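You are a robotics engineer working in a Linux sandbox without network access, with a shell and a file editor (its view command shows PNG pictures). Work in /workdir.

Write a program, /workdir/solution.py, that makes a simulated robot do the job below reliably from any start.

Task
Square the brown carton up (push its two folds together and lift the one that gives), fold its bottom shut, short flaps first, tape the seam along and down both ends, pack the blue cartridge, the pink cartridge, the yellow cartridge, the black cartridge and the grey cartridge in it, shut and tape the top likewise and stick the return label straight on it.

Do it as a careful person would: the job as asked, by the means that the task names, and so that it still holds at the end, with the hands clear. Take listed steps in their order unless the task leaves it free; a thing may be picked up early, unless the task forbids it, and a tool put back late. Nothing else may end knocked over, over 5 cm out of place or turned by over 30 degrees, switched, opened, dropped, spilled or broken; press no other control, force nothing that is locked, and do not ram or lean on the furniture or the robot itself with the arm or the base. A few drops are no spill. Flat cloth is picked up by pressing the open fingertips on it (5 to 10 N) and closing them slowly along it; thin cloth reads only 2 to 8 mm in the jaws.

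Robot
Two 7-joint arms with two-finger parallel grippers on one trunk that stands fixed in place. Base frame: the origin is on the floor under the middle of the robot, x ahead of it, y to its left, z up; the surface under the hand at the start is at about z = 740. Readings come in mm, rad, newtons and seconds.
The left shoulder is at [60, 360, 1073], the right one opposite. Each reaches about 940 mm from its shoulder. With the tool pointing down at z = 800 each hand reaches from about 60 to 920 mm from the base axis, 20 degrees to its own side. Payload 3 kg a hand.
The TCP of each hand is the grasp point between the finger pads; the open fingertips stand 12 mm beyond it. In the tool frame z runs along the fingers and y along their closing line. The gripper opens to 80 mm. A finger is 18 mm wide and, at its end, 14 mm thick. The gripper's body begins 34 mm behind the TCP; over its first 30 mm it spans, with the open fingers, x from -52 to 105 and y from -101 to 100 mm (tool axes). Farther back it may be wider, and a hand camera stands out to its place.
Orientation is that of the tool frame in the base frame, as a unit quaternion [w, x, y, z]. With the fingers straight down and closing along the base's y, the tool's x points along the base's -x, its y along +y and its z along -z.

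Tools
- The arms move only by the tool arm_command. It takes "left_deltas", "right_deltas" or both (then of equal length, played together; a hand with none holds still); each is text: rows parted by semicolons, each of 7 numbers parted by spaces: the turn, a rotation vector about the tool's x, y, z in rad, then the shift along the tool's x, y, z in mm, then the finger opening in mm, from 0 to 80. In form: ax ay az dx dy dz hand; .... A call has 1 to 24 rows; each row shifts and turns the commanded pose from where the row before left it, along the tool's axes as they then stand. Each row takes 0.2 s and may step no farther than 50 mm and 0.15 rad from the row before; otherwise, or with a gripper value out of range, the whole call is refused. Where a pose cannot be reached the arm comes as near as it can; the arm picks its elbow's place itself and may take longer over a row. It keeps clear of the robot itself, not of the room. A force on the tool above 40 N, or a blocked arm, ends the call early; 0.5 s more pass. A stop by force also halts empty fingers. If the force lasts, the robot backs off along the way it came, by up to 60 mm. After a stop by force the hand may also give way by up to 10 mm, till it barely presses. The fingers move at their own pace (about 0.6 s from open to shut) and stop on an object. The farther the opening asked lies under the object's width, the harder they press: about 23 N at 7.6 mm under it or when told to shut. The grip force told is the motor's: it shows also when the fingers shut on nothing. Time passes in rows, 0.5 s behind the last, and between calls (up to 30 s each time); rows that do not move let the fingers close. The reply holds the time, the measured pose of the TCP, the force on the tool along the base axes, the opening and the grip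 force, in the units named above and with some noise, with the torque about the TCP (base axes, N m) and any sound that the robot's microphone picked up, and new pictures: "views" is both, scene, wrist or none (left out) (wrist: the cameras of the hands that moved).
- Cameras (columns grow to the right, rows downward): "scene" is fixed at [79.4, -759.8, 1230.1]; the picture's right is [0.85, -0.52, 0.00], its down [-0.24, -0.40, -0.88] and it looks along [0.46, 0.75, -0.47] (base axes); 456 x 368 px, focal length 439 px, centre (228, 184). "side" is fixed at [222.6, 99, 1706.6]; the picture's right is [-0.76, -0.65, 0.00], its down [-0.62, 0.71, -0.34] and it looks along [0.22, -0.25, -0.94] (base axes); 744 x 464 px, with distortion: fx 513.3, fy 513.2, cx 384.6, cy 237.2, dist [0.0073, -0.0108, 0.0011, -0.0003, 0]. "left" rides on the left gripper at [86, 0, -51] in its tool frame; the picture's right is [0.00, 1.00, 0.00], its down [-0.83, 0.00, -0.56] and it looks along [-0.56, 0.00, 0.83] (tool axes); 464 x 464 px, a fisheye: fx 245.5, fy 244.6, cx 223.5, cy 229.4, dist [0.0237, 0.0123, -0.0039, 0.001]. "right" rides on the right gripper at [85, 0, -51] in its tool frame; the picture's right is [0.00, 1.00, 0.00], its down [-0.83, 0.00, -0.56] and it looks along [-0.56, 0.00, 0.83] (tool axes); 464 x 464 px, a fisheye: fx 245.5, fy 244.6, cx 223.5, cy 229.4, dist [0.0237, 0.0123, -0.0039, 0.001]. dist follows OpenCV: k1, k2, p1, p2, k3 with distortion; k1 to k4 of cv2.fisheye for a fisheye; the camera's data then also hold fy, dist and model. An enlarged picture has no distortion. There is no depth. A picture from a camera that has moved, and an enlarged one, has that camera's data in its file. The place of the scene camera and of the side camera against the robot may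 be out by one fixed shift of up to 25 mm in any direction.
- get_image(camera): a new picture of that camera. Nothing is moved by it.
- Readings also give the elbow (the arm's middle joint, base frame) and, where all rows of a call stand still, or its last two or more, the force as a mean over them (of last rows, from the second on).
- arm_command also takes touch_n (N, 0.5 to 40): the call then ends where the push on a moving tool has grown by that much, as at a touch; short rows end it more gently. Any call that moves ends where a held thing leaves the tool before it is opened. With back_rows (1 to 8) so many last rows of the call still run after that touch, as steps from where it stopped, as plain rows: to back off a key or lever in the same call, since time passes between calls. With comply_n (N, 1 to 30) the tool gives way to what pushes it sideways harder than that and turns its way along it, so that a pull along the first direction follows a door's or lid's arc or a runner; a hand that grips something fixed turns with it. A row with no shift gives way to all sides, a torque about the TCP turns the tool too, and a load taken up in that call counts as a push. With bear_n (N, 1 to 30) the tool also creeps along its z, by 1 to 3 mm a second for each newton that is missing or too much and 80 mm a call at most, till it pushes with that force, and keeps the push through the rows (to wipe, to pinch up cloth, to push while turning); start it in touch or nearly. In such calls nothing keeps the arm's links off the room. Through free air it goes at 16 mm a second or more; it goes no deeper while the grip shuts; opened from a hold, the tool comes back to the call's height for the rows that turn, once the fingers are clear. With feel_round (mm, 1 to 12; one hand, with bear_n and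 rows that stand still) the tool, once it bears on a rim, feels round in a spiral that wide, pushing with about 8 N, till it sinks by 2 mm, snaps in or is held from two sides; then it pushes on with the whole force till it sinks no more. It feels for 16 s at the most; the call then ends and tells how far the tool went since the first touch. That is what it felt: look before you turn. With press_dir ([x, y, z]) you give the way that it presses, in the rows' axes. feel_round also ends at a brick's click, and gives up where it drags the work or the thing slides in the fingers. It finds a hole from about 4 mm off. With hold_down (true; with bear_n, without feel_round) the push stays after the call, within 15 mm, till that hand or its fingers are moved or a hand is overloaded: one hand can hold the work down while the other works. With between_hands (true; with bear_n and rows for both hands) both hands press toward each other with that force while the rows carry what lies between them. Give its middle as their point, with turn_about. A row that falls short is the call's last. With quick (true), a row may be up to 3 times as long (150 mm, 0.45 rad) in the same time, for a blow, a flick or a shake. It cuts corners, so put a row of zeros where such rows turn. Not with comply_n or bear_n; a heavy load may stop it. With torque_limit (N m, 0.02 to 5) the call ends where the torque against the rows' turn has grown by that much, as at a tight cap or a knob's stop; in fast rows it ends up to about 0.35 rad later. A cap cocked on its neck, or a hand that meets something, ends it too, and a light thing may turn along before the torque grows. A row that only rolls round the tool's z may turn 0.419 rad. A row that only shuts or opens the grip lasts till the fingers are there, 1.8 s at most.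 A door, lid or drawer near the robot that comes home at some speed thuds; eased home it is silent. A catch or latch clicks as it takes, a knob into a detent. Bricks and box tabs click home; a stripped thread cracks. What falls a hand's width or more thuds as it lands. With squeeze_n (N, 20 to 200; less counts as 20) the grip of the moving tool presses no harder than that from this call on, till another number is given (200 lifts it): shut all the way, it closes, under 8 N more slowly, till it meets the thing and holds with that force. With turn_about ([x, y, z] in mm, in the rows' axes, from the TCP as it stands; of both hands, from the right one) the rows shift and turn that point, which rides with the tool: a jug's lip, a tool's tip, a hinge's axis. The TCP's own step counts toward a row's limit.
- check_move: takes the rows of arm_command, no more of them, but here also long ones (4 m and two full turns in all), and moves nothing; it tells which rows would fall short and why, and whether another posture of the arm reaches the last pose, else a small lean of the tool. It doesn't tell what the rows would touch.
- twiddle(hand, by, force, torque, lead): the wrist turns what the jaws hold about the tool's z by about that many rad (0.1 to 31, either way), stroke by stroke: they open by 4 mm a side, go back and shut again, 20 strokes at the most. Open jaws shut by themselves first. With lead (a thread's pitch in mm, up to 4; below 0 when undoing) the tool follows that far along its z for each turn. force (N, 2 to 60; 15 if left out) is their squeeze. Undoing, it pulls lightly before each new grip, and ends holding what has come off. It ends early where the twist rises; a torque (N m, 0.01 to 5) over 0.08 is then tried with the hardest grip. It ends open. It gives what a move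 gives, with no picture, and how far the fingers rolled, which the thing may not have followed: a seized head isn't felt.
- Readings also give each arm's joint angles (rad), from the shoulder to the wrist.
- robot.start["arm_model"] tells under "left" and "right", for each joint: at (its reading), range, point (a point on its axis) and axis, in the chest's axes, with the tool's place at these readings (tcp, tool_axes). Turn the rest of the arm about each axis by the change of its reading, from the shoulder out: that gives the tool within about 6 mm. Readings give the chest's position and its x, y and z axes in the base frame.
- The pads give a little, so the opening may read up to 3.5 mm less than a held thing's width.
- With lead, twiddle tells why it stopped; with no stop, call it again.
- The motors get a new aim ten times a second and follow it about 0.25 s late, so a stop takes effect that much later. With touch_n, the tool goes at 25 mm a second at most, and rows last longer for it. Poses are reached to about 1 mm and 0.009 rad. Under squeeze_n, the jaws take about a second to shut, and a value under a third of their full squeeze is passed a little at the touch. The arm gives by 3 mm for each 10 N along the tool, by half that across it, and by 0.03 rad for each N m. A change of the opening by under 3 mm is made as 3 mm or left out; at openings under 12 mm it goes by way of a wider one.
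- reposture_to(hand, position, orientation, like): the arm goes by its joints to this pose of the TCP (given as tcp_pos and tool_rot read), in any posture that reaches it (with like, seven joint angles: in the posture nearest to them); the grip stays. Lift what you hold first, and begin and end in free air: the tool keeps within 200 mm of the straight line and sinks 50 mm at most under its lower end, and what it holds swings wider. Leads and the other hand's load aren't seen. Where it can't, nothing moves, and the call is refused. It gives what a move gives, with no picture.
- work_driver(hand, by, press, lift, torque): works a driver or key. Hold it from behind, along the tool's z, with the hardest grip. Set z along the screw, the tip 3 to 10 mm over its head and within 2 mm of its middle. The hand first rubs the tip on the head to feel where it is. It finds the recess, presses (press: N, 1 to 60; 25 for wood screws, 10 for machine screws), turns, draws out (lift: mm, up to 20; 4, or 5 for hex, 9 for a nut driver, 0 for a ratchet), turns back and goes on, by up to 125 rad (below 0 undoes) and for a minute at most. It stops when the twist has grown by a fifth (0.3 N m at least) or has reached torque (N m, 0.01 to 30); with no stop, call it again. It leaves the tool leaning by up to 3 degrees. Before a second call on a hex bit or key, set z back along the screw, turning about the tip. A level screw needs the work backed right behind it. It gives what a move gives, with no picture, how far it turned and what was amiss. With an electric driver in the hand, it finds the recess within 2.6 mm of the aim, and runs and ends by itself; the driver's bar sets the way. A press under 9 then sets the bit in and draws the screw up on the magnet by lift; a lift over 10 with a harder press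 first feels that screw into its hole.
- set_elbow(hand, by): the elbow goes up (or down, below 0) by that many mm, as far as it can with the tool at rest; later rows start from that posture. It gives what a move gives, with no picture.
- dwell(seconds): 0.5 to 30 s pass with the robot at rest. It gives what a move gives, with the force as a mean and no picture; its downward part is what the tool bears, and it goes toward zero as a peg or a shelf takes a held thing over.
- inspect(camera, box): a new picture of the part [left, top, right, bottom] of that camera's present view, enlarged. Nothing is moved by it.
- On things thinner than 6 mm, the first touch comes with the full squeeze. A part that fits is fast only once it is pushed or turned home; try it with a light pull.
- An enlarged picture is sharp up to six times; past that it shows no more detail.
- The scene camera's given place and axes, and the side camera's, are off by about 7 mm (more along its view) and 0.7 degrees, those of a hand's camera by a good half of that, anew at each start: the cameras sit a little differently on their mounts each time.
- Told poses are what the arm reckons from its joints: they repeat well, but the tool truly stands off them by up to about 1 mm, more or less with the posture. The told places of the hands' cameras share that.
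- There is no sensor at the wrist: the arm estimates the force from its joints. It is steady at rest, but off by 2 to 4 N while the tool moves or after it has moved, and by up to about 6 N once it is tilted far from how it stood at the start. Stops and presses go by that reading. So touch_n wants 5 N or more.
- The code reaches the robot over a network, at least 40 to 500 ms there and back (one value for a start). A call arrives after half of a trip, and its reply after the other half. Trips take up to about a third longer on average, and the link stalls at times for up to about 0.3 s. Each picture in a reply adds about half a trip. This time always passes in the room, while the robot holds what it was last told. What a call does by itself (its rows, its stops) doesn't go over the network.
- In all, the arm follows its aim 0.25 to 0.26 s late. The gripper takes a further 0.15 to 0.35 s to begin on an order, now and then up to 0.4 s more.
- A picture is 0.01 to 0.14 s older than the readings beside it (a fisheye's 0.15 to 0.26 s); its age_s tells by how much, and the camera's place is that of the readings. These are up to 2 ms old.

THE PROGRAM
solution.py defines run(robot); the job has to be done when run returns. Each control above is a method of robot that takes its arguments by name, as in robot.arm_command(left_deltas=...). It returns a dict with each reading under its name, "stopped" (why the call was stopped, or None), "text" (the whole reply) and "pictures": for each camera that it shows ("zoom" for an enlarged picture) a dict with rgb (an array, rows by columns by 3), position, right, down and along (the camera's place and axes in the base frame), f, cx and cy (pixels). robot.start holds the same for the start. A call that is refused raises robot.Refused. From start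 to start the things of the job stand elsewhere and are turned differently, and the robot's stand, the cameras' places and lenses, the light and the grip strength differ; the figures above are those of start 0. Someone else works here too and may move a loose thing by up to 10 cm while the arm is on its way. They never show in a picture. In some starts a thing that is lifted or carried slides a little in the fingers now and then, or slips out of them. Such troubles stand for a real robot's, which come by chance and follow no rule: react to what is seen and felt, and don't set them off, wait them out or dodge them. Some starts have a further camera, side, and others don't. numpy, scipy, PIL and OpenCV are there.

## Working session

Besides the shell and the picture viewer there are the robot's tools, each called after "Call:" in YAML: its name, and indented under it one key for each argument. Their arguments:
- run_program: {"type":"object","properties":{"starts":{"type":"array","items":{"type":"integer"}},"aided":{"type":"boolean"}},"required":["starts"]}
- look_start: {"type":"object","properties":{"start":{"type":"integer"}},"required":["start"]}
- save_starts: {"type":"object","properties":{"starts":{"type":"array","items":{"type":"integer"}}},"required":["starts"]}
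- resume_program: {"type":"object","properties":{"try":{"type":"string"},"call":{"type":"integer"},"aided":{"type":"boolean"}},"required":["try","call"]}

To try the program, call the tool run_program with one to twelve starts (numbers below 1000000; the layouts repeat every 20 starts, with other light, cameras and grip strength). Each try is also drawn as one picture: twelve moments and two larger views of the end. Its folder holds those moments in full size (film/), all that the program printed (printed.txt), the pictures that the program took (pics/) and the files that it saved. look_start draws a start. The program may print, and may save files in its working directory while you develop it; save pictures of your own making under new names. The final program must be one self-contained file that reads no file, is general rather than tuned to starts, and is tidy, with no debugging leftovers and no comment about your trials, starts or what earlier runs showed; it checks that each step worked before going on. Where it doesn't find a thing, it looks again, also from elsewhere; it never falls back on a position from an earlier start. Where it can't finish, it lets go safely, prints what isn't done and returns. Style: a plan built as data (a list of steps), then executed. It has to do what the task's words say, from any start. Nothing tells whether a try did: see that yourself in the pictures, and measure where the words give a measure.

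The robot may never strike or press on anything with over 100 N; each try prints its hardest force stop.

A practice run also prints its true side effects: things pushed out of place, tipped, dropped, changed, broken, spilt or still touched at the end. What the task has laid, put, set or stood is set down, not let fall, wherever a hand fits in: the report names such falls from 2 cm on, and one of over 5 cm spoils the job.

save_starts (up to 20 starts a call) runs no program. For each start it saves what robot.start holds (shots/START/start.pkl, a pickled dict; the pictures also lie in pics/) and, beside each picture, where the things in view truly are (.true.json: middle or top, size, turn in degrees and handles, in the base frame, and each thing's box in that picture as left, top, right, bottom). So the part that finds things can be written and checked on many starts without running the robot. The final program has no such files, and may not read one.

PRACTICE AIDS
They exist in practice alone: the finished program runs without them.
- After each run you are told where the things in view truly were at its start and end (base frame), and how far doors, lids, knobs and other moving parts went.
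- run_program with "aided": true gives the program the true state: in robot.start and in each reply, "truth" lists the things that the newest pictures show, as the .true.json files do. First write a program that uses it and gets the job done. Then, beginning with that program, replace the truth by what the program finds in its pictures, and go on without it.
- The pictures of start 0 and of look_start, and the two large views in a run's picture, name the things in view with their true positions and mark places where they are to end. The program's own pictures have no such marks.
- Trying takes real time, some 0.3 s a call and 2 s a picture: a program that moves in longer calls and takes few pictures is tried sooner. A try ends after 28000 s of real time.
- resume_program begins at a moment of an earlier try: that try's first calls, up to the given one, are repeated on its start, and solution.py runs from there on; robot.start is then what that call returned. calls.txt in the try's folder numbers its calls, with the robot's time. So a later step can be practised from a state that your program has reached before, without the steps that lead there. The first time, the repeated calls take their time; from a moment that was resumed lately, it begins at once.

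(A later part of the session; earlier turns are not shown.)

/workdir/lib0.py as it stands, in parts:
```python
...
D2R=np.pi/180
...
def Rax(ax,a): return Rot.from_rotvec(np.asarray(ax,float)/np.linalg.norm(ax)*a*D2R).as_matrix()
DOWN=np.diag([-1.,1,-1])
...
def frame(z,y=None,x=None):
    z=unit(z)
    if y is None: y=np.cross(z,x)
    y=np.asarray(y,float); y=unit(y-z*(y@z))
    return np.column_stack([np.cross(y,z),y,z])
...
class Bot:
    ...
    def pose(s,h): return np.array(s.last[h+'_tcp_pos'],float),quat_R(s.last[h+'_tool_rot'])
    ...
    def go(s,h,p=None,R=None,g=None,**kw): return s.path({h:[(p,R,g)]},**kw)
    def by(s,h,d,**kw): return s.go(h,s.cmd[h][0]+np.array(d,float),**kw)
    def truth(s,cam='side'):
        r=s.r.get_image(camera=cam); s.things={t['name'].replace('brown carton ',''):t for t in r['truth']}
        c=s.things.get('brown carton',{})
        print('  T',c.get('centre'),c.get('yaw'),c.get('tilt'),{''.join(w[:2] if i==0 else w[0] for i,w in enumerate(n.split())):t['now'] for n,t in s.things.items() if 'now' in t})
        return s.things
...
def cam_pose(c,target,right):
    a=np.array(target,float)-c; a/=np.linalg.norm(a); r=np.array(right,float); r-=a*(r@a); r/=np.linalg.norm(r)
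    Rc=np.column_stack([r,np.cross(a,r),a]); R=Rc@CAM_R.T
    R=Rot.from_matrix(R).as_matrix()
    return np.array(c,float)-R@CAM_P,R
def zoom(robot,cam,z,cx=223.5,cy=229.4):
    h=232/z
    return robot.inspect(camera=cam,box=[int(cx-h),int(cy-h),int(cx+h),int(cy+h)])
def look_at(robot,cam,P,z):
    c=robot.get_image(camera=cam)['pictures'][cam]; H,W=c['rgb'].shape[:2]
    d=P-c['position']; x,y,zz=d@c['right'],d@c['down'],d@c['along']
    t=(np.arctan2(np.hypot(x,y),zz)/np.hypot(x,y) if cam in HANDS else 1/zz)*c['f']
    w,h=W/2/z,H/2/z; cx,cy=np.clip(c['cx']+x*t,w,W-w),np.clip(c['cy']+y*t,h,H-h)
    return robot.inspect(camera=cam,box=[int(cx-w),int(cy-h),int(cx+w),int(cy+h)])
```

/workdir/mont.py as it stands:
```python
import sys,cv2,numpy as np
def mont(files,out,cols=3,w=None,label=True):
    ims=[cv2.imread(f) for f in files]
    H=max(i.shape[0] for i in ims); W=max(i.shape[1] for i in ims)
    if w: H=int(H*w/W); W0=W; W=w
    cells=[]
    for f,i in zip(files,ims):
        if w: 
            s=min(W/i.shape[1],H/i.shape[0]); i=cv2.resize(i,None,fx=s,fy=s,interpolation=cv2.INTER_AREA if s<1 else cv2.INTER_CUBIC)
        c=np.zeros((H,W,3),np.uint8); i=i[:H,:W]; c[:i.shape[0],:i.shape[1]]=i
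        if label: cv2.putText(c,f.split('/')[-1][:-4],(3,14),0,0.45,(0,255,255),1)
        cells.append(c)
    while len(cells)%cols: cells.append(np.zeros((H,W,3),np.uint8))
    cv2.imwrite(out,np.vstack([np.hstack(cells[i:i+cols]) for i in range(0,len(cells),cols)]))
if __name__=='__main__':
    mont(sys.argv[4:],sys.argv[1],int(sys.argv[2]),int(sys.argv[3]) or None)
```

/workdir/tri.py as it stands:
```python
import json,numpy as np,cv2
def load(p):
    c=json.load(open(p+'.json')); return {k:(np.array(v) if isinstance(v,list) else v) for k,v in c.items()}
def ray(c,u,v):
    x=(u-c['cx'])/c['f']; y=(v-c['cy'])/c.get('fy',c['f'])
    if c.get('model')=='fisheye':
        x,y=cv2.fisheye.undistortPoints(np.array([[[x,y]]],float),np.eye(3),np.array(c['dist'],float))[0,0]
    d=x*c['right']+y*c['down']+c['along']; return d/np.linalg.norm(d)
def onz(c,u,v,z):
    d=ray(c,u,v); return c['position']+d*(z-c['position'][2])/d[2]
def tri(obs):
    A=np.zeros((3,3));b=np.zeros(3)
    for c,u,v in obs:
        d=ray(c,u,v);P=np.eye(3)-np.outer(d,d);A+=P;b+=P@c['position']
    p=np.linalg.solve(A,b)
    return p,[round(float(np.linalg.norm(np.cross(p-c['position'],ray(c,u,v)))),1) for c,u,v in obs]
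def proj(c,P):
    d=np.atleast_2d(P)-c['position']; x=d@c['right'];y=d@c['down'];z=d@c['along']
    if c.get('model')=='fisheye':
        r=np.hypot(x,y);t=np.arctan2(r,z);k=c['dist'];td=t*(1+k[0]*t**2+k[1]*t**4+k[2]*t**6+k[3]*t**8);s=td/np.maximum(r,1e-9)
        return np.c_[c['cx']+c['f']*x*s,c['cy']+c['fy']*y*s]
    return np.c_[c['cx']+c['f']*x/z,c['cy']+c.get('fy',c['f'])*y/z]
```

View /workdir/runs/009_start0/film.png

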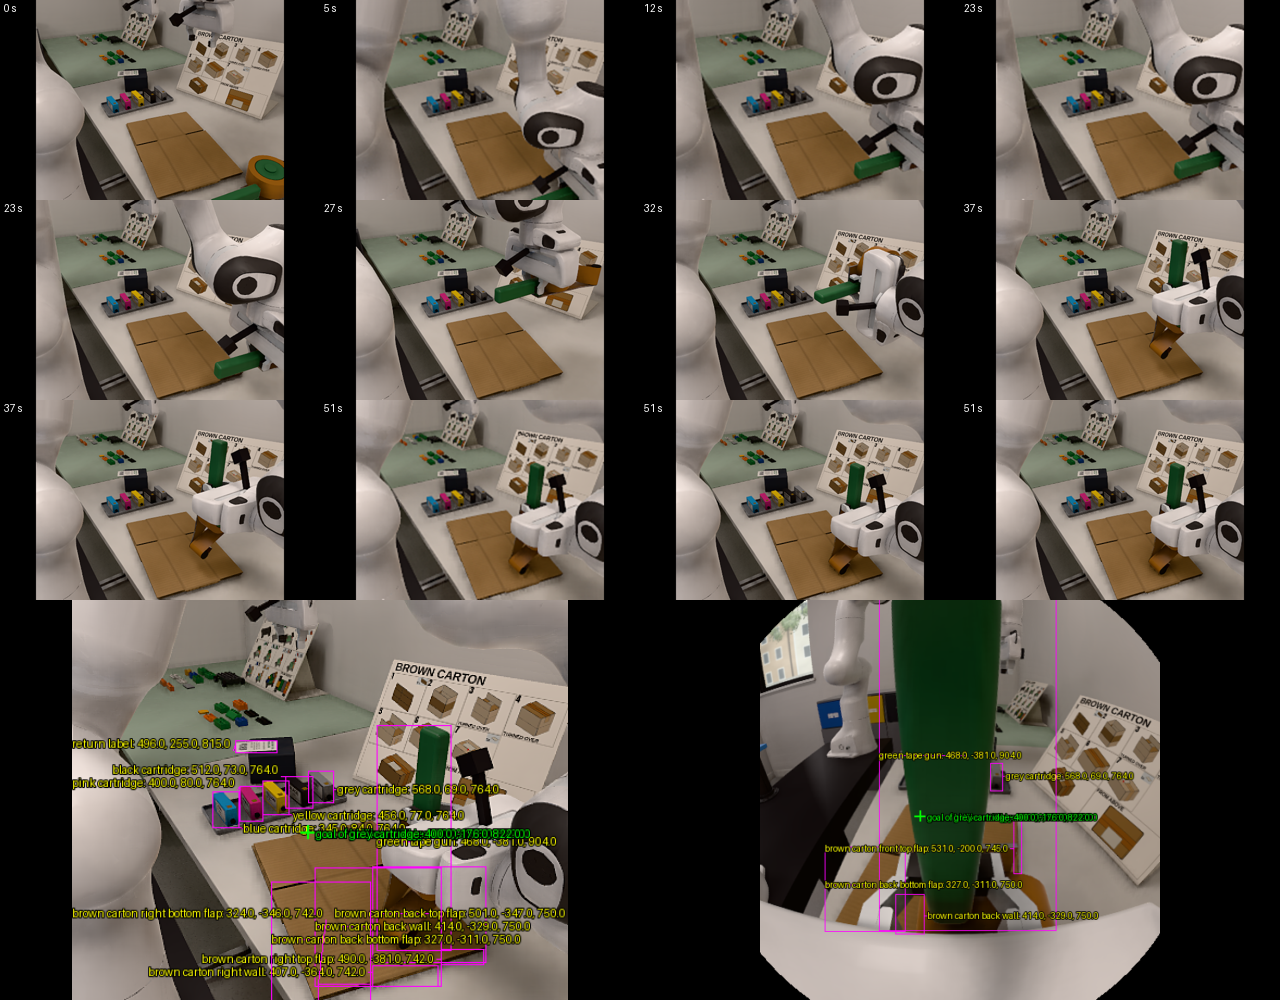

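```bash
cd /workdir
cat > exp3.py <<'E'
def run(robot):
    b=Bot(robot); b.verbose=False; b.grip['right']=0
    b.go('left',[420,-150,900],frame(-Z,x=[0,1,0]),60); b.go('left',[420,-150,770]); b.go('left',[420,-150,756],step=3,hold=3)
    b.verbose=2
    b.by('left',-Z*2,hold=3)
    b.by('right',-Z*3,step=1,hold=3)
    for k in range(5):
        b.by('right',[-18,0,0],step=3,hold=3)
    r=b.pose('right')[0]+[-34,0,-183]
    look_at(robot,'scene',r+[30,0,0],3)
    b.by('right',Z*15,step=3,hold=3)
    look_at(robot,'scene',r+[30,0,0],3)
    for k in range(7):
        p,R=b.cmd['right']; c=p+R@np.array([-183,-34*(R[:,1]@np.cross(-R[:,2],-R[:,0])),0]); Q=Rax([0,1,0],10)
        b.go('right',c+Q@(p-c),Q@R,step=5,hold=3)
        if k>=3:look_at(robot,'scene',r+[30,0,0],3)
        if b.last['stopped']:break
E
cat lib0.py exp3.py > solution.py
```

```text
(no output)
```

Call:
resume_program:
  try: "009_start0"
  call: 21
  aided: true

```text
start 0: the program ran to its end; ended at 98 s after 27 calls; force stops 1, the hardest at 43 N; side effects: return carton left is still touched; return carton left bottom is still touched; return gun is still touched; picture: runs/010_start0/film.png
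truly, at the start (base frame, mm): brown carton middle [444.0, -182.0, 742.0], turned -102.0 degrees; blue cartridge middle [345.0, 84.0, 764.0], turned -92.0 degrees; brown carton inside top [400.0, -173.0, 818.0], turned -102.0 degrees; pink cartridge middle [400.0, 80.0, 764.0], turned -97.0 degrees; yellow cartridge middle [456.0, 77.0, 764.0], turned -93.0 degrees; black cartridge middle [512.0, 73.0, 764.0], turned -91.0 degrees; grey cartridge middle [568.0, 69.0, 764.0], turned -96.0 degrees; return label middle [496.0, 255.0, 815.0], turned -115.0 degrees; label feeder middle [526.0, 241.0, 777.0], turned -115.0 degrees; brown carton left top flap middle [534.0, -165.0, 748.0], turned to 0.0 degrees (shut 90.0, open 0.0); brown carton front top flap middle [531.0, -200.0, 742.0], turned to 0.0 degrees (shut 90.0, open 0.0); brown carton left wall middle [451.0, -148.0, 748.0], turned to 2.0 degrees (shut 90.0, open 0.0); brown carton back top flap middle [501.0, -347.0, 751.0], turned to 0.0 degrees (shut 90.0, open 0.0); brown carton back wall middle [414.0, -329.0, 751.0], turned to 178.0 degrees (shut 90.0, open 0.0); brown carton right top flap middle [490.0, -381.0, 744.0], turned to -0.0 degrees (shut 90.0, open 0.0); brown carton left bottom flap middle [368.0, -131.0, 748.0], turned to 0.0 degrees (shut 90.0, open 0.0)
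truly, at the end (base frame, mm): brown carton middle [445.0, -184.0, 745.0], turned -102.0 degrees; blue cartridge middle [345.0, 84.0, 764.0], turned -92.0 degrees; brown carton inside top [401.0, -177.0, 822.0], turned -102.0 degrees; pink cartridge middle [400.0, 80.0, 764.0], turned -97.0 degrees; yellow cartridge middle [456.0, 77.0, 764.0], turned -93.0 degrees; black cartridge middle [512.0, 73.0, 764.0], turned -91.0 degrees; grey cartridge middle [568.0, 69.0, 764.0], turned -96.0 degrees; return label middle [496.0, 255.0, 815.0], turned -115.0 degrees; brown carton left wall middle [453.0, -150.0, 752.0], turned to 2.0 degrees (shut 90.0, open 0.0); brown carton left bottom flap middle [370.0, -132.0, 752.0], turned to 0.4 degrees (shut 90.0, open 0.0); green tape gun middle [477.0, -382.0, 825.0], turned 180.0 degrees; brown carton front bottom flap middle [358.0, -166.0, 745.0], turned to -0.1 degrees (shut 90.0, open 0.0); brown carton back top flap middle [500.0, -350.0, 750.0], turned to 0.0 degrees (shut 90.0, open 0.0); brown carton right top flap middle [489.0, -383.0, 742.0], turned to 0.2 degrees (shut 90.0, open 0.0); brown carton left top flap middle [536.0, -168.0, 752.0], turned to 0.0 degrees (shut 90.0, open 0.0); brown carton front top flap middle [532.0, -203.0, 745.0], turned to 0.1 degrees (shut 90.0, open 0.0)
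truly, parts that move: brown carton left top flap turns from 90 (shut) to 0 (open) degrees: 0 at the start, 0 to 0 on the way, 0 at the end; brown carton front top flap turns from 90 (shut) to 0 (open) degrees: 0 at the start, 0 to 0.1 on the way, 0.1 at the end; brown carton left wall turns from 90 (shut) to 0 (open) degrees: 2 at the start, 2 to 2 on the way, 2 at the end; brown carton back top flap turns from 90 (shut) to 0 (open) degrees: 0 at the start, 0 to 0 on the way, 0 at the end; brown carton back wall turns from 90 (shut) to 0 (open) degrees: 178 at the start, 178 to 178 on the way, 178 at the end; brown carton right top flap turns from 90 (shut) to 0 (open) degrees: -0 at the start, -0 to 0.2 on the way, 0.2 at the end; brown carton left bottom flap turns from 90 (shut) to 0 (open) degrees: 0 at the start, 0 to 0.4 on the way, 0.4 at the end; brown carton right wall turns from 90 (shut) to 0 (open) degrees: 2 at the start, 2 to 2 on the way, 2 at the end
l [ 420.8 -149.5  762.2] e [0.8 0.5 8.2] F [-2.8  9.1 19.3] T [-0.06, 0.47, -0.03] g 60.0 
r [ 450.6 -379.1  947.2] e [0.4 1.5 5. ] F [ 2.3  2.7 12.9] T [-0.43, 0.38, -0.11] g 22.1 
r [ 432.9 -379.7  946.8] e [0.7 0.9 4.6] F [ 3.5  2.4 13.3] T [-0.08, 0.39, 0.01] g 22.1 
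r [ 414.9 -379.6  947. ] e [0.7 1.  4.8] F [ 3.1  2.6 14. ] T [-0.25, 0.29, -0.02] g 22.1 
r [ 396.9 -379.5  946.9] e [0.7 1.1 4.7] F [ 3.4  3.  11.2] T [-0.1, 0.33, 0.0] g 22.1 
r [ 378.7 -379.3  946.6] e [0.5 1.3 4.4] F [ 3.9  2.9 13.4] T [-0.2, 0.45, 0.16] g 22.1 
r [ 360.2 -379.3  946.4] e [0.  1.3 4.2] F [ 2.6  3.7 12.6] T [-0.1, 0.45, -0.07] g 22.1 
r [ 359.5 -379.6  956.8] e [-0.7  1.  -0.4] F [-0.1  2.9 -6. ] T [-0.2, 0.05, -0.27] g 22.1 
r [ 391.4 -379.9  948.2] e [-0.1  0.7 -0.3] F [ 1.6  3.1 -6.2] T [-0.42, -0.17, 0.1] g 21.9 
r [ 420.7 -380.2  934.3] e [-0.   0.4 -0.2] F [ 1.7  4.  -6.1] T [-0.28, 0.03, 0.01] g 21.9 
r [ 446.9 -379.7  915.7] e [-0.2  0.9  0. ] F [ 1.5  3.1 -5.7] T [-0.37, -0.12, 0.08] g 21.9 
r [ 469.6 -379.9  892.3] e [-0.3  0.7 -0.2] F [ 1.3  2.4 -6.2] T [-0.28, -0.18, 0.1] g 21.9 
r [ 490.9 -380.   875.8] e [ 2.7  0.6 10. ] F [ 4.6  0.9 24. ] T [-0.19, 0.39, 0.0] g 22.1 
r [ 508.3 -380.4  853.6] e [ 6.6  0.2 17.3] er [1.  1.1 0.2] F [0.9 3.3 2.4] T [-0.01, 0.27, -0.09] g 25.3 stopped in row 9 (right hand): the force on the tool passed its limit at 43 N (the readings are from after the stop); the commanded pose is now the measured one
```

```bash
cd /workdir; python3 mont.py v/m.png 3 0 $(ls runs/010_start0/pics/*zoom.png)
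```

```text
(no output)
```

View /workdir/v/m.png

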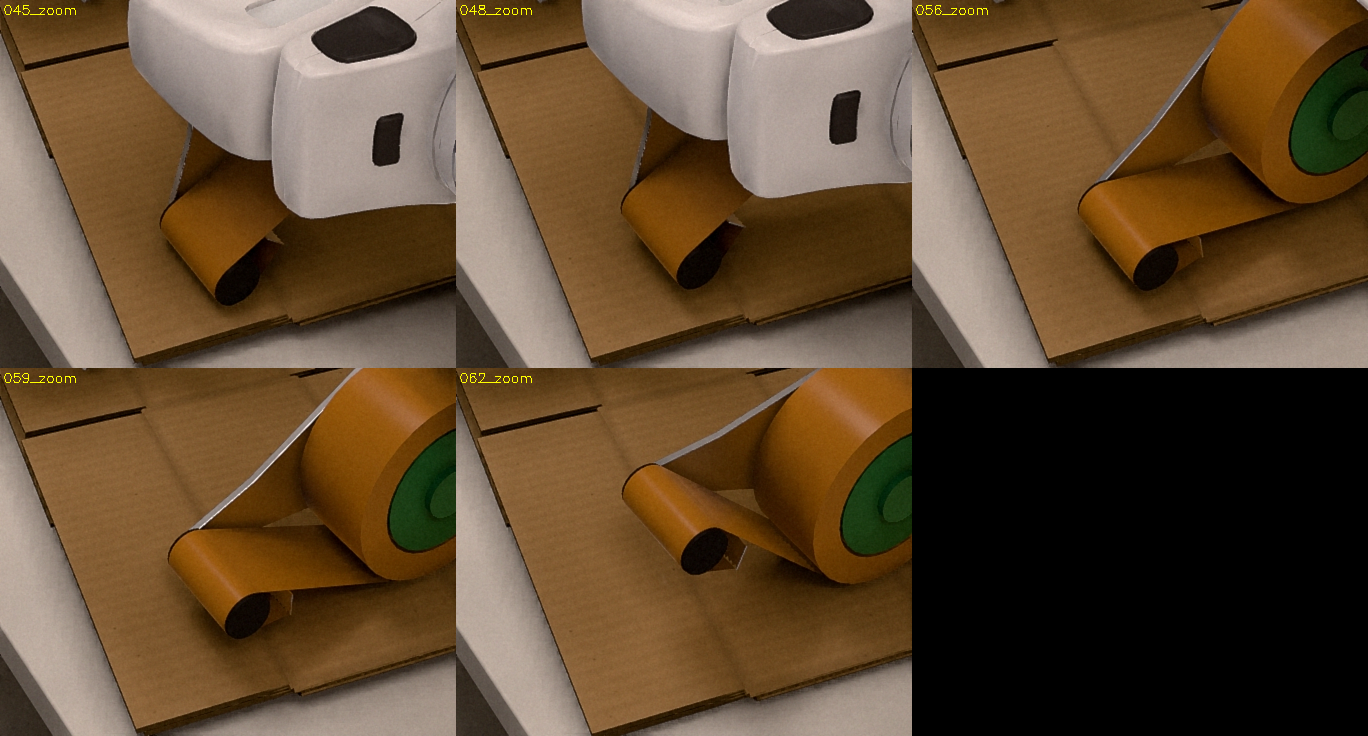

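```bash
cd /workdir
cat > exp3.py <<'E'
def run(robot):
    b=Bot(robot); b.verbose=False; b.grip['right']=0
    b.by('right',Z*30)
    b.go('left',[420,-200,900],frame(-Z,x=[0,1,0]),60); b.go('left',[420,-200,770]); b.go('left',[420,-200,756],step=3,hold=3)
    b.verbose=2
    RO=np.array([-183,-34,-2.]); R0=frame([0,1,0],x=Z)
    def gun(c,phi,**kw):
        R=Rax([0,1,0],phi)@R0; b.go('right',np.array(c)-R@RO,R,**kw)
    for phi,x0,x1,y in[(30,440,370,-380),(-45,440,370,-380),(-70,460,400,-380),(-45,380,450,-380)]:
        gun([x0,y,800],phi,hold=3)
        gun([x0,y,772],phi)
        gun([x0,y,760],phi,step=2,hold=3)
        gun([x1,y,760],phi,step=5,hold=3)
        gun([x1,y,790],phi,step=5,hold=3)
        look_at(robot,'scene',np.array([410,y,760]),3)
E
cat lib0.py exp3.py > solution.py
```

```text
(no output)
```

Call:
resume_program:
  try: "009_start0"
  call: 21

```text
start 0: the program ran to its end; ended at 114 s after 32 calls; force stops 0; side effects: return carton left is still touched; return carton left bottom is still touched; return gun is still touched; picture: runs/011_start0/film.png
truly, at the start (base frame, mm): brown carton middle [444.0, -182.0, 742.0], turned -102.0 degrees; blue cartridge middle [345.0, 84.0, 764.0], turned -92.0 degrees; brown carton inside top [400.0, -173.0, 818.0], turned -102.0 degrees; pink cartridge middle [400.0, 80.0, 764.0], turned -97.0 degrees; yellow cartridge middle [456.0, 77.0, 764.0], turned -93.0 degrees; black cartridge middle [512.0, 73.0, 764.0], turned -91.0 degrees; grey cartridge middle [568.0, 69.0, 764.0], turned -96.0 degrees; return label middle [496.0, 255.0, 815.0], turned -115.0 degrees; label feeder middle [526.0, 241.0, 777.0], turned -115.0 degrees; brown carton left top flap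 middle [534.0, -165.0, 748.0], turned to 0.0 degrees (shut 90.0, open 0.0); brown carton front top flap middle [531.0, -200.0, 742.0], turned to 0.0 degrees (shut 90.0, open 0.0); brown carton left wall middle [451.0, -148.0, 748.0], turned to 2.0 degrees (shut 90.0, open 0.0); brown carton back top flap middle [501.0, -347.0, 751.0], turned to 0.0 degrees (shut 90.0, open 0.0); brown carton back wall middle [414.0, -329.0, 751.0], turned to 178.0 degrees (shut 90.0, open 0.0); brown carton right top flap middle [490.0, -381.0, 744.0], turned to -0.0 degrees (shut 90.0, open 0.0); brown carton left bottom flap middle [368.0, -131.0, 748.0], turned to 0.0 degrees (shut 90.0, open 0.0)
truly, at the end (base frame, mm): brown carton middle [445.0, -184.0, 742.0], turned -102.0 degrees; blue cartridge middle [345.0, 84.0, 764.0], turned -92.0 degrees; brown carton inside top [401.0, -175.0, 818.0], turned -102.0 degrees; pink cartridge middle [400.0, 80.0, 764.0], turned -97.0 degrees; yellow cartridge middle [456.0, 77.0, 764.0], turned -93.0 degrees; black cartridge middle [512.0, 73.0, 764.0], turned -91.0 degrees; grey cartridge middle [568.0, 69.0, 764.0], turned -96.0 degrees; return label middle [496.0, 255.0, 815.0], turned -115.0 degrees; brown carton left wall middle [452.0, -150.0, 748.0], turned to 2.0 degrees (shut 90.0, open 0.0); green tape gun middle [387.0, -379.0, 926.0], turned 0.0 degrees; brown carton front bottom flap middle [358.0, -166.0, 742.0], turned to 0.1 degrees (shut 90.0, open 0.0); brown carton left bottom flap middle [369.0, -133.0, 748.0], turned to 0.3 degrees (shut 90.0, open 0.0); brown carton front top flap middle [532.0, -202.0, 742.0], turned to 0.0 degrees (shut 90.0, open 0.0); brown carton left top flap middle [535.0, -167.0, 748.0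], turned to 0.0 degrees (shut 90.0, open 0.0); brown carton back wall middle [415.0, -331.0, 751.0], turned to 178.0 degrees (shut 90.0, open 0.0); brown carton back bottom flap middle [328.0, -313.0, 751.0], turned to 0.0 degrees (shut 90.0, open 0.0)
truly, parts that move: brown carton left top flap turns from 90 (shut) to 0 (open) degrees: 0 at the start, 0 to 0 on the way, 0 at the end; brown carton front top flap turns from 90 (shut) to 0 (open) degrees: 0 at the start, 0 to 0 on the way, 0 at the end; brown carton left wall turns from 90 (shut) to 0 (open) degrees: 2 at the start, 2 to 2 on the way, 2 at the end; brown carton back top flap turns from 90 (shut) to 0 (open) degrees: 0 at the start, 0 to 0 on the way, 0 at the end; brown carton back wall turns from 90 (shut) to 0 (open) degrees: 178 at the start, 178 to 178 on the way, 178 at the end; brown carton right top flap turns from 90 (shut) to 0 (open) degrees: -0 at the start, -0 to -0 on the way, 0 at the end; brown carton left bottom flap turns from 90 (shut) to 0 (open) degrees: 0 at the start, 0 to 0.3 on the way, 0.3 at the end; brown carton right wall turns from 90 (shut) to 0 (open) degrees: 2 at the start, 2 to 2 on the way, 2 at the end
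r [ 560.5 -376.8  941.3] e [-0.4  1.2 -0.2] F [ 1.6  3.1 -7.1] T [-0.16, -0.14, 0.03] g 22.1 
r [ 561.5 -377.4  913.7] e [0.6 0.6 0.2] F [-0.6  3.1 -6.1] T [-0.21, -0.1, -0.1] g 22.1 
r [ 560.6 -376.9  902.8] e [-0.3  1.1  1.3] er [-0.2  1.2  0.1] F [ 0.3  2.7 -1.5] T [-0.14, 0.62, 0.04] g 22.1 
r [ 491.8 -376.7  902.4] e [0.9 1.3 0.9] er [-0.3  1.  -0.1] F [ 1.8  1.9 -0.4] T [-0.16, 0.45, -0.06] g 22.1 
r [ 491.3 -377.   931.2] e [ 0.4  1.  -0.3] F [-0.8  2.2 -6.6] T [-0.15, -0.15, -0.34] g 22.1 
r [ 335.1 -376.8  953.6] e [0.5 1.2 0.2] F [ 1.3  1.9 -6.4] T [-0.11, 0.19, 0.03] g 22.9 
r [ 334.6 -377.4  925.5] e [-0.   0.6  0.1] F [ 0.2  2.6 -6.7] T [-0.15, 0.14, -0.01] g 22.9 
r [ 335.3 -377.   915.2] e [0.7 1.  1.8] er [-0.1 -1.  -0.1] F [-1.4  1.9 -0.5] T [-0.19, -0.48, -0.04] g 22.1 
r [ 265.4 -377.   914.2] e [0.8 1.  0.8] er [-0.  -1.2 -0.1] F [1.5 3.9 1.4] T [-0.12, -0.54, 0.04] g 22.1 
r [ 266.2 -377.1  942.9] e [ 1.6  0.9 -0.5] F [ 1.2  2.7 -6.2] T [-0.25, 0.27, -0.09] g 21.9 
r [ 300.4 -376.8  893.7] e [ 0.7  1.2 -0.8] F [ 0.7  2.7 -6.3] T [-0.25, 0.23, 0.06] g 21.9 
r [ 300.8 -377.2  866.2] e [ 1.1  0.8 -0.3] F [ 0.5  4.2 -7.1] T [-0.07, 0.22, 0.02] g 21.9 
r [ 300.5 -377.2  854.5] e [ 0.8  0.8 -0. ] er [-0.  -1.2 -0.1] F [-0.6  2.4 -2.5] T [-0.08, -0.56, 0.0] g 22.1 
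r [ 241.5 -376.7  854.6] e [1.8 1.3 0.1] F [ 1.3  3.7 -1.8] T [0.03, -0.55, -0.09] g 22.1 
r [ 240.7 -376.9  884.5] e [ 1.   1.1 -0. ] F [ 1.1  2.9 -6.5] T [-0.22, 0.22, -0.1] g 21.9 
r [ 275.8 -377.2  953.1] e [ 1.2  0.8 -0.3] F [ 0.7  3.5 -6.2] T [-0.3, 0.22, -0.17] g 21.9 
r [ 276.2 -376.9  924.8] e [ 1.6  1.1 -0.6] F [ 0.1  3.2 -5.4] T [-0.32, 0.17, -0.12] g 21.9 
r [ 276.  -376.8  914.5] e [1.4 1.2 1.1] er [ 0.1 -1.3  0.1] F [-0.9  3.6  2.1] T [-0.28, -0.54, 0.06] g 22.1 
r [ 345.3 -377.   914.5] e [0.7 1.  1.1] er [ 0.1 -1.3  0.1] F [-0.8  3.2  0.9] T [-0.32, -0.58, -0.15] g 22.1 
r [ 345.  -377.1  943.2] e [ 0.4  0.9 -0.2] F [ 0.5  2.4 -5.7] T [-0.22, 0.13, -0.22] g 21.9
```

```bash
cd /workdir; python3 mont.py v/m.png 4 0 $(ls runs/011_start0/pics/*zoom.png)
```

```text
(no output)
```

View /workdir/v/m.png

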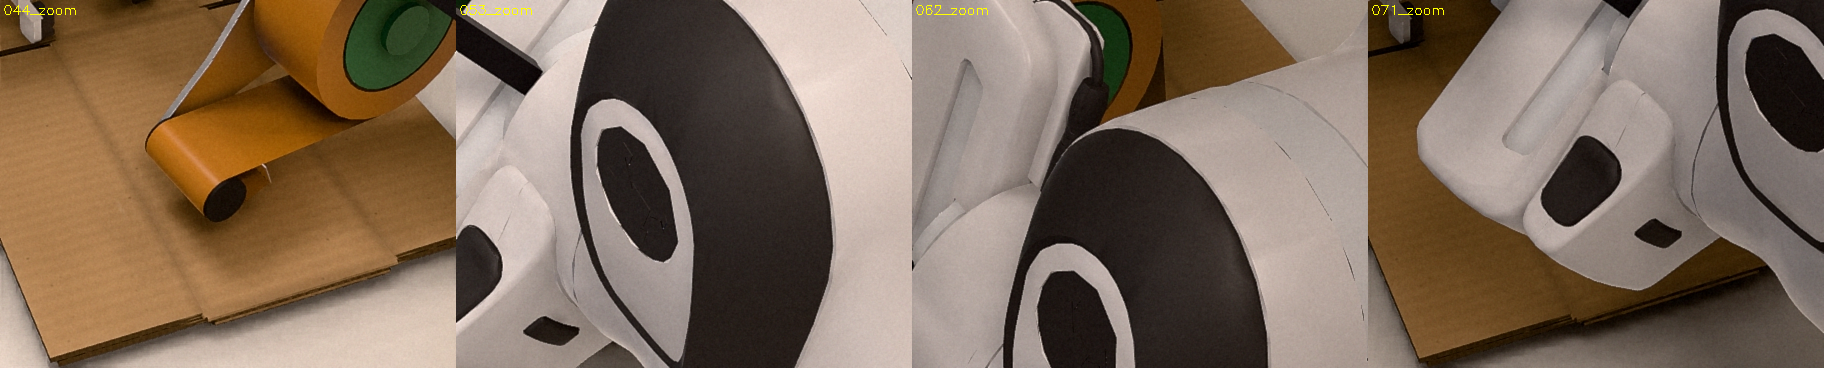

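```bash
cd /workdir; python3 -c "
import cv2
i=cv2.imread('runs/011_start0/film.png'); cv2.imwrite('v/m.png',i[600:])"
```

```text
(no output)
```

View /workdir/v/m.png

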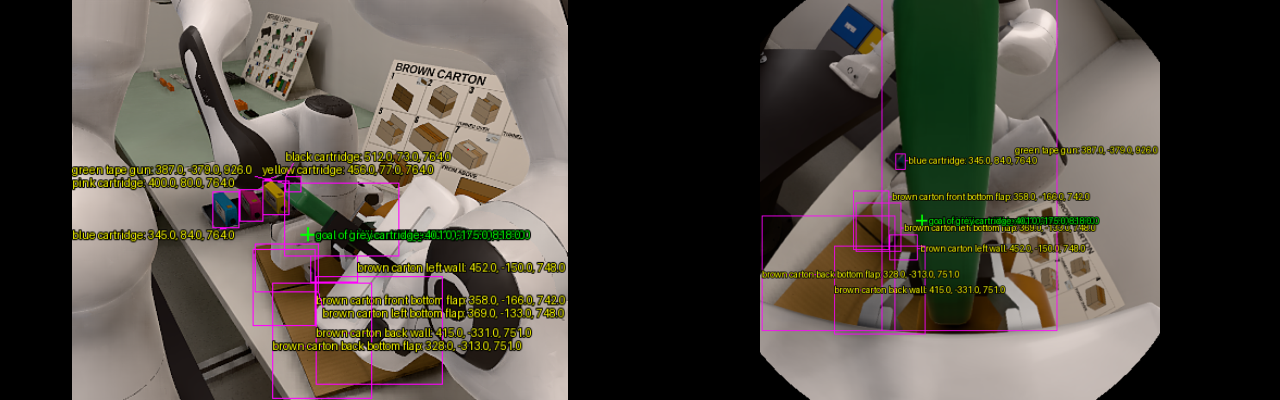

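```bash
cd /workdir; cat > exp3.py <<'E'
def run(robot):
    b=Bot(robot); b.verbose=False; b.grip['right']=0
    O=np.array([444,-182,740.]); a=-102*D2R; u=np.array([np.cos(a),np.sin(a),0]); w=np.cross(Z,u)
    P=lambda uu,z,ww=0:O+u*uu+w*ww+Z*z
    b.by('right',Z*30)
    b.verbose=2
    RO=np.array([-183,-34,-2.]); R0=frame(-u,x=Z)
    def gun(c,phi,**kw):
        R=Rax(-u,phi)@R0; b.go('right',np.array(c)-R@RO,R,**kw)
    for phi,x0,x1 in[(-20,0,-70),(-20,90,0)]:
        gun(P(-35,60,x0),phi,hold=3)
        gun(P(-35,30,x0),phi)
        gun(P(-35,12,x0),phi,step=2,hold=3)
        gun(P(-35,12,(x0+x1)/2),phi,step=5,hold=3)
        gun(P(-35,12,x1),phi,step=5,hold=3)
        gun(P(-35,45,x1),phi,step=5,hold=3)
        gun(P(-35,145,x1),phi,step=10,hold=3)
        look_at(robot,'side',P(-35,10,0),4)
    b.by('right',[0,-200,100]); b.truth('side')
    print([t['name'] for t in b.things.values()])
E
cat lib0.py exp3.py > solution.py
```

```text
(no output)
```

Call:
resume_program:
  try: "009_start0"
  call: 21
  aided: true

```text
start 0: the program ran to its end; ended at 94 s after 21 calls; force stops 0; side effects: return gun is still touched; picture: runs/012_start0/film.png
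truly, at the start (base frame, mm): brown carton middle [444.0, -182.0, 742.0], turned -102.0 degrees; blue cartridge middle [345.0, 84.0, 764.0], turned -92.0 degrees; brown carton inside top [400.0, -173.0, 818.0], turned -102.0 degrees; pink cartridge middle [400.0, 80.0, 764.0], turned -97.0 degrees; yellow cartridge middle [456.0, 77.0, 764.0], turned -93.0 degrees; black cartridge middle [512.0, 73.0, 764.0], turned -91.0 degrees; grey cartridge middle [568.0, 69.0, 764.0], turned -96.0 degrees; return label middle [496.0, 255.0, 815.0], turned -115.0 degrees; label feeder middle [526.0, 241.0, 777.0], turned -115.0 degrees; brown carton left top flap middle [534.0, -165.0, 748.0], turned to 0.0 degrees (shut 90.0, open 0.0); brown carton front top flap middle [531.0, -200.0, 742.0], turned to 0.0 degrees (shut 90.0, open 0.0); brown carton left wall middle [451.0, -148.0, 748.0], turned to 2.0 degrees (shut 90.0, open 0.0); brown carton back top flap middle [501.0, -347.0, 751.0], turned to 0.0 degrees (shut 90.0, open 0.0); brown carton back wall middle [414.0, -329.0, 751.0], turned to 178.0 degrees (shut 90.0, open 0.0); brown carton right top flap middle [490.0, -381.0, 744.0], turned to -0.0 degrees (shut 90.0, open 0.0); brown carton left bottom flap middle [368.0, -131.0, 748.0], turned to 0.0 degrees (shut 90.0, open 0.0)
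truly, at the end (base frame, mm): brown carton middle [444.0, -182.0, 742.0], turned -102.0 degrees; blue cartridge middle [345.0, 84.0, 764.0], turned -92.0 degrees; brown carton inside top [400.0, -173.0, 818.0], turned -102.0 degrees; pink cartridge middle [400.0, 80.0, 764.0], turned -97.0 degrees; yellow cartridge middle [456.0, 77.0, 764.0], turned -93.0 degrees; black cartridge middle [512.0, 73.0, 764.0], turned -91.0 degrees; grey cartridge middle [568.0, 69.0, 764.0], turned -96.0 degrees; return label middle [496.0, 255.0, 815.0], turned -115.0 degrees; green tape gun middle [449.0, -347.0, 1137.0], turned -18.0 degrees; label feeder middle [526.0, 241.0, 777.0], turned -115.0 degrees; cartridge tray middle [456.0, 77.0, 747.0], turned -94.0 degrees; brown carton back wall middle [414.0, -329.0, 751.0], turned to 178.0 degrees (shut 90.0, open 0.0); brown carton right wall middle [407.0, -364.0, 744.0], turned to 2.0 degrees (shut 90.0, open 0.0); brown carton back top flap middle [501.0, -347.0, 751.0], turned to 0.0 degrees (shut 90.0, open 0.0); brown carton back bottom flap middle [327.0, -311.0, 751.0], turned to 0.0 degrees (shut 90.0, open 0.0); brown carton right top flap middle [490.0, -381.0, 744.0], turned to 0.0 degrees (shut 90.0, open 0.0)
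truly, parts that move: brown carton left top flap turns from 90 (shut) to 0 (open) degrees: 0 at the start, 0 to 0.5 on the way, 0.2 at the end; brown carton front top flap turns from 90 (shut) to 0 (open) degrees: 0 at the start, 0 to 0.1 on the way, 0.1 at the end; brown carton left wall turns from 90 (shut) to 0 (open) degrees: 2 at the start, 2 to 2 on the way, 2 at the end; brown carton back top flap turns from 90 (shut) to 0 (open) degrees: 0 at the start, 0 to 0 on the way, 0 at the end; brown carton back wall turns from 90 (shut) to 0 (open) degrees: 178 at the start, 178 to 178 on the way, 178 at the end; brown carton right top flap turns from 90 (shut) to 0 (open) degrees: -0 at the start, -0 to -0 on the way, 0 at the end; brown carton left bottom flap turns from 90 (shut) to 0 (open) degrees: 0 at the start, 0 to 0.3 on the way, 0.3 at the end; brown carton right wall turns from 90 (shut) to 0 (open) degrees: 2 at the start, 2 to 2 on the way, 2 at the end
r [ 421.  -138.6  982.7] e [-0.7  0.8 -0.9] F [ 1.7  2.6 -7. ] T [-0.07, -0.07, 0.05] g 22.1 
r [ 422.  -139.2  952.9] e [ 0.3  0.2 -0.7] F [ 0.6  1.9 -5.8] T [-0.16, 0.09, 0.04] g 22.1 
r [ 422.4 -136.8  943.7] e [0.7 2.6 8.1] er [ 0.  -1.5  0.2] F [-0.6  4.1 18.8] T [-0.19, -0.66, -0.01] g 22.1 
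r [ 389.5 -131.1  938.6] e [2.  1.1 3. ] er [-0.4 -1.8  0.1] F [2.3 2.  6.4] T [-0.24, -0.78, -0.13] g 23.6 
r [ 353.9 -123.3  938.4] e [0.6 1.6 2.8] er [-0.4 -1.8  0.1] F [1.9 2.2 6.5] T [-0.36, -0.87, -0.07] g 23.6 
r [ 352.8 -123.9  967.1] e [-0.5  1.  -1.5] F [ 1.   2.3 -6.9] T [-0.1, -0.04, -0.3] g 22.1 
r [ 353.  -124.4 1067.7] e [-0.3  0.5 -0.9] F [ 1.1  1.5 -5.8] T [-0.22, -0.05, -0.23] g 22.1 
r [ 509.8 -157.2  982.4] e [ 0.   1.  -1.2] F [ 1.9  3.4 -6.8] T [-0.19, 0.05, 0.02] g 22.1 
r [ 509.6 -157.6  953.4] e [-0.2  0.6 -0.2] F [ 1.6  1.8 -7.2] T [-0.02, 0.0, 0.09] g 21.9 
r [ 509.8 -156.2  941.7] e [0.  2.  6.1] er [-0.1 -1.1  0.2] F [-2.4  2.5 14.8] T [-0.43, -0.33, -0.16] g 22.1 
r [ 467.5 -147.7  939.4] e [1.8 1.1 3.8] er [-0.3 -1.8  0.1] F [2.7 2.1 5.9] T [-0.27, -0.89, -0.04] g 22.6 
r [ 423.3 -138.6  938.3] e [1.6 0.8 2.7] er [-0.1 -1.8  0.1] F [0.9 3.4 8. ] T [-0.19, -0.79, -0.18] g 22.9 
r [ 421.7 -138.9  967. ] e [-0.   0.5 -1.6] F [ 0.8  1.6 -7.4] T [-0.05, 0.05, -0.27] g 22.1 
r [ 421.5 -138.9 1066.9] e [-0.2  0.5 -1.7] F [ 0.   2.8 -6.3] T [-0.18, -0.01, -0.34] g 22.1 
r [ 420.8 -338.7 1166.8] e [-0.9  0.7 -1.8] F [ 1.1  4.3 -6.4] T [-0.08, 0.09, -0.26] g 22.1 
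  T [444.0, -182.0, 742.0] -102.0 0 {'baw': 178.0, 'riw': 2.0, 'batf': 0.0, 'babf': 0.0, 'ritf': 0.0}
['brown carton', 'blue cartridge', 'brown carton inside', 'pink cartridge', 'yellow cartridge', 'black cartridge', 'grey cartridge', 'return label', 'green tape gun', 'label feeder', 'cartridge tray', 'brown carton back wall', 'brown carton right wall', 'brown carton back top flap', 'brown carton back bottom flap', 'brown carton right top flap']
```

```bash
cd /workdir; python3 mont.py v/m.png 3 500 $(ls runs/012_start0/pics/*zoom.png) $(ls runs/012_start0/pics/*side.png | tail -1)
```

```text
(no output)
```

View /workdir/v/m.png

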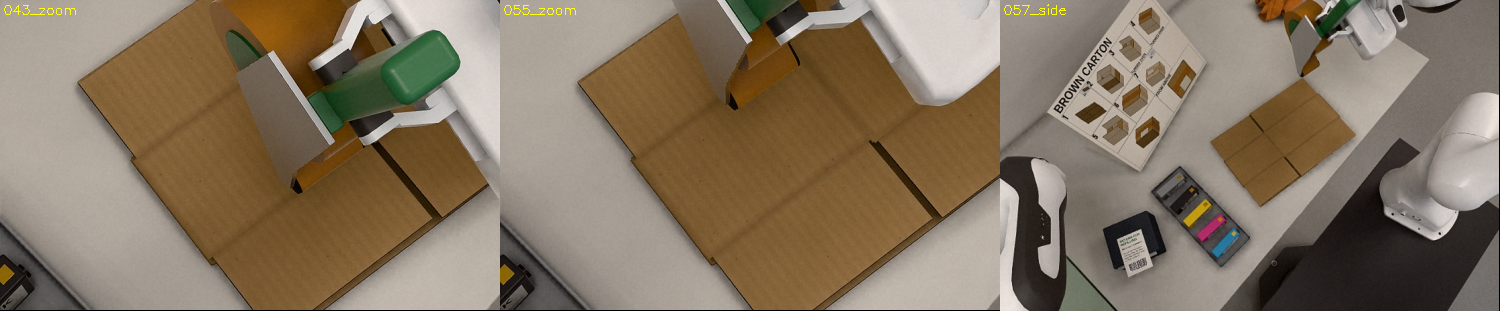

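```bash
cd /workdir
cat > exp4.py <<'E'
def run(robot):
    b=Bot(robot); b.verbose=True
    P=np.array([480,-150,1000.])
    b.go('right',P,DOWN,80)
    p,R=cam_pose(np.array([480,250,1040.]),P+Z*40,[1,0,0]); b.go('left',p,R)
    look_at(robot,'left',P+Z*50+[-20,0,0],2.6)
    b.go('right',P,Rax(Z,90)@DOWN,80)
    look_at(robot,'left',P+Z*50,2.6)
    look_at(robot,'left',P+Z*15,6)
    b.go('right',g=0,hold=3)
    look_at(robot,'left',P+Z*15,6)
    b.go('right',P,Rax([1,0,0],90)@DOWN,80)
    look_at(robot,'left',P+[-20,0,0],2.6)
    b.go('right',P,DOWN,80)
    look_at(robot,'left',P+Z*15,6)
E
cat lib0.py exp4.py > solution.py
```

```text
(no output)
```

Call:
run_program:
  starts: [0]

```text
start 0: the program ran to its end; ended at 22 s after 18 calls; force stops 0; side effects: none; picture: runs/013_start0/film.png
truly, at the start (base frame, mm): brown carton middle [444.0, -182.0, 742.0], turned -102.0 degrees; blue cartridge middle [345.0, 84.0, 764.0], turned -92.0 degrees; brown carton inside top [400.0, -173.0, 818.0], turned -102.0 degrees; pink cartridge middle [400.0, 80.0, 764.0], turned -97.0 degrees; yellow cartridge middle [456.0, 77.0, 764.0], turned -93.0 degrees; black cartridge middle [512.0, 73.0, 764.0], turned -91.0 degrees; grey cartridge middle [568.0, 69.0, 764.0], turned -96.0 degrees; return label middle [496.0, 255.0, 815.0], turned -115.0 degrees; label feeder middle [526.0, 241.0, 777.0], turned -115.0 degrees; brown carton left top flap middle [534.0, -165.0, 748.0], turned to 0.0 degrees (shut 90.0, open 0.0); brown carton front top flap middle [531.0, -200.0, 742.0], turned to 0.0 degrees (shut 90.0, open 0.0); brown carton left wall middle [451.0, -148.0, 748.0], turned to 2.0 degrees (shut 90.0, open 0.0); brown carton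 back top flap middle [501.0, -347.0, 751.0], turned to 0.0 degrees (shut 90.0, open 0.0); brown carton back wall middle [414.0, -329.0, 751.0], turned to 178.0 degrees (shut 90.0, open 0.0); brown carton right top flap middle [490.0, -381.0, 744.0], turned to -0.0 degrees (shut 90.0, open 0.0); brown carton left bottom flap middle [368.0, -131.0, 748.0], turned to 0.0 degrees (shut 90.0, open 0.0)
truly, at the end (base frame, mm): brown carton middle [444.0, -182.0, 742.0], turned -102.0 degrees; blue cartridge middle [345.0, 84.0, 764.0], turned -92.0 degrees; brown carton inside top [400.0, -173.0, 818.0], turned -102.0 degrees; pink cartridge middle [400.0, 80.0, 764.0], turned -97.0 degrees; yellow cartridge middle [456.0, 77.0, 764.0], turned -93.0 degrees; black cartridge middle [512.0, 73.0, 764.0], turned -91.0 degrees; grey cartridge middle [568.0, 69.0, 764.0], turned -96.0 degrees; return label middle [496.0, 255.0, 815.0], turned -115.0 degrees; brown carton left wall middle [451.0, -148.0, 748.0], turned to 2.0 degrees (shut 90.0, open 0.0); brown carton left top flap middle [534.0, -165.0, 748.0], turned to 0.0 degrees (shut 90.0, open 0.0); brown carton front top flap middle [531.0, -200.0, 742.0], turned to 0.0 degrees (shut 90.0, open 0.0); brown carton left bottom flap middle [368.0, -131.0, 748.0], turned to 0.0 degrees (shut 90.0, open 0.0); brown carton front bottom flap middle [357.0, -164.0, 742.0], turned to 0.0 degrees (shut 90.0, open 0.0); brown carton back wall middle [414.0, -329.0, 751.0], turned to 178.0 degrees (shut 90.0, open 0.0); label feeder middle [526.0, 241.0, 777.0], turned -115.0 degrees; brown carton back top flap middle [501.0, -347.0, 751.0], turned to 0.0 degrees (shut 90.0, open 0.0)
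truly, parts that move: brown carton left top flap turns from 90 (shut) to 0 (open) degrees: 0 at the start, 0 to 0 on the way, 0 at the end; brown carton front top flap turns from 90 (shut) to 0 (open) degrees: 0 at the start, 0 to 0 on the way, 0 at the end; brown carton left wall turns from 90 (shut) to 0 (open) degrees: 2 at the start, 2 to 2 on the way, 2 at the end; brown carton back top flap turns from 90 (shut) to 0 (open) degrees: 0 at the start, 0 to 0 on the way, 0 at the end; brown carton back wall turns from 90 (shut) to 0 (open) degrees: 178 at the start, 178 to 178 on the way, 178 at the end; brown carton right top flap turns from 90 (shut) to 0 (open) degrees: -0 at the start, -0 to -0 on the way, -0 at the end; brown carton left bottom flap turns from 90 (shut) to 0 (open) degrees: 0 at the start, 0 to 0 on the way, 0 at the end; brown carton front bottom flap turns from 90 (shut) to 0 (open) degrees: 0 at the start, 0 to 0 on the way, 0 at the end
r [ 479.6 -150.   999.7] e [-0.4  0.  -0.3] F [0.5 0.1 1.1] g 80.0 
l [ 480.1  160.2 1081.5] e [ 0.1  0.2 -0. ] F [-0.8  3.7 -0.7] g 80.0 
r [ 480.1 -150.4 1000.2] e [ 0.1 -0.4  0.2] F [ 0.2  0.5 -0.2] g 80.0 
r [ 480.  -150.3 1000.2] e [ 0.  -0.3  0.2] F [ 0.1  0.5 -0.1] g 0.0 
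r [ 480.5 -150.8 1000.6] e [ 0.5 -0.8  0.6] F [ 0.   3.3 -2.4] g 79.5 
r [ 479.8 -150.6  999.7] e [-0.2 -0.6 -0.3] F [-0.3 -0.7 -0.2] g 79.5
```

```bash
cd /workdir; cat > g.py <<'E'
from tri import *
import glob
fs=sorted(glob.glob('runs/013_start0/pics/*zoom.png')); P=np.array([480,-150,1000.]); out=[]
for k,f in enumerate(fs):
    c=load(f[:-4]); im=cv2.resize(cv2.imread(f),None,fx=1.3,fy=1.3,interpolation=cv2.INTER_CUBIC)
    st=10 if k in(2,3,5) else 20
    for i in range(-10,11):
        for j in range(-10,11):
            u,v=proj(c,P+[i*st,0,j*st])[0]*1.3+.15; cv2.circle(im,(int(round(u)),int(round(v))),2 if i*j==0 else 1,(0,0,255) if i*j==0 else (0,255,255),-1)
    out.append(im)
cv2.imwrite('v/m.png',np.vstack([np.hstack(out[:3]),np.hstack(out[3:])]))
E
python3 g.py
```

```text
(no output)
```

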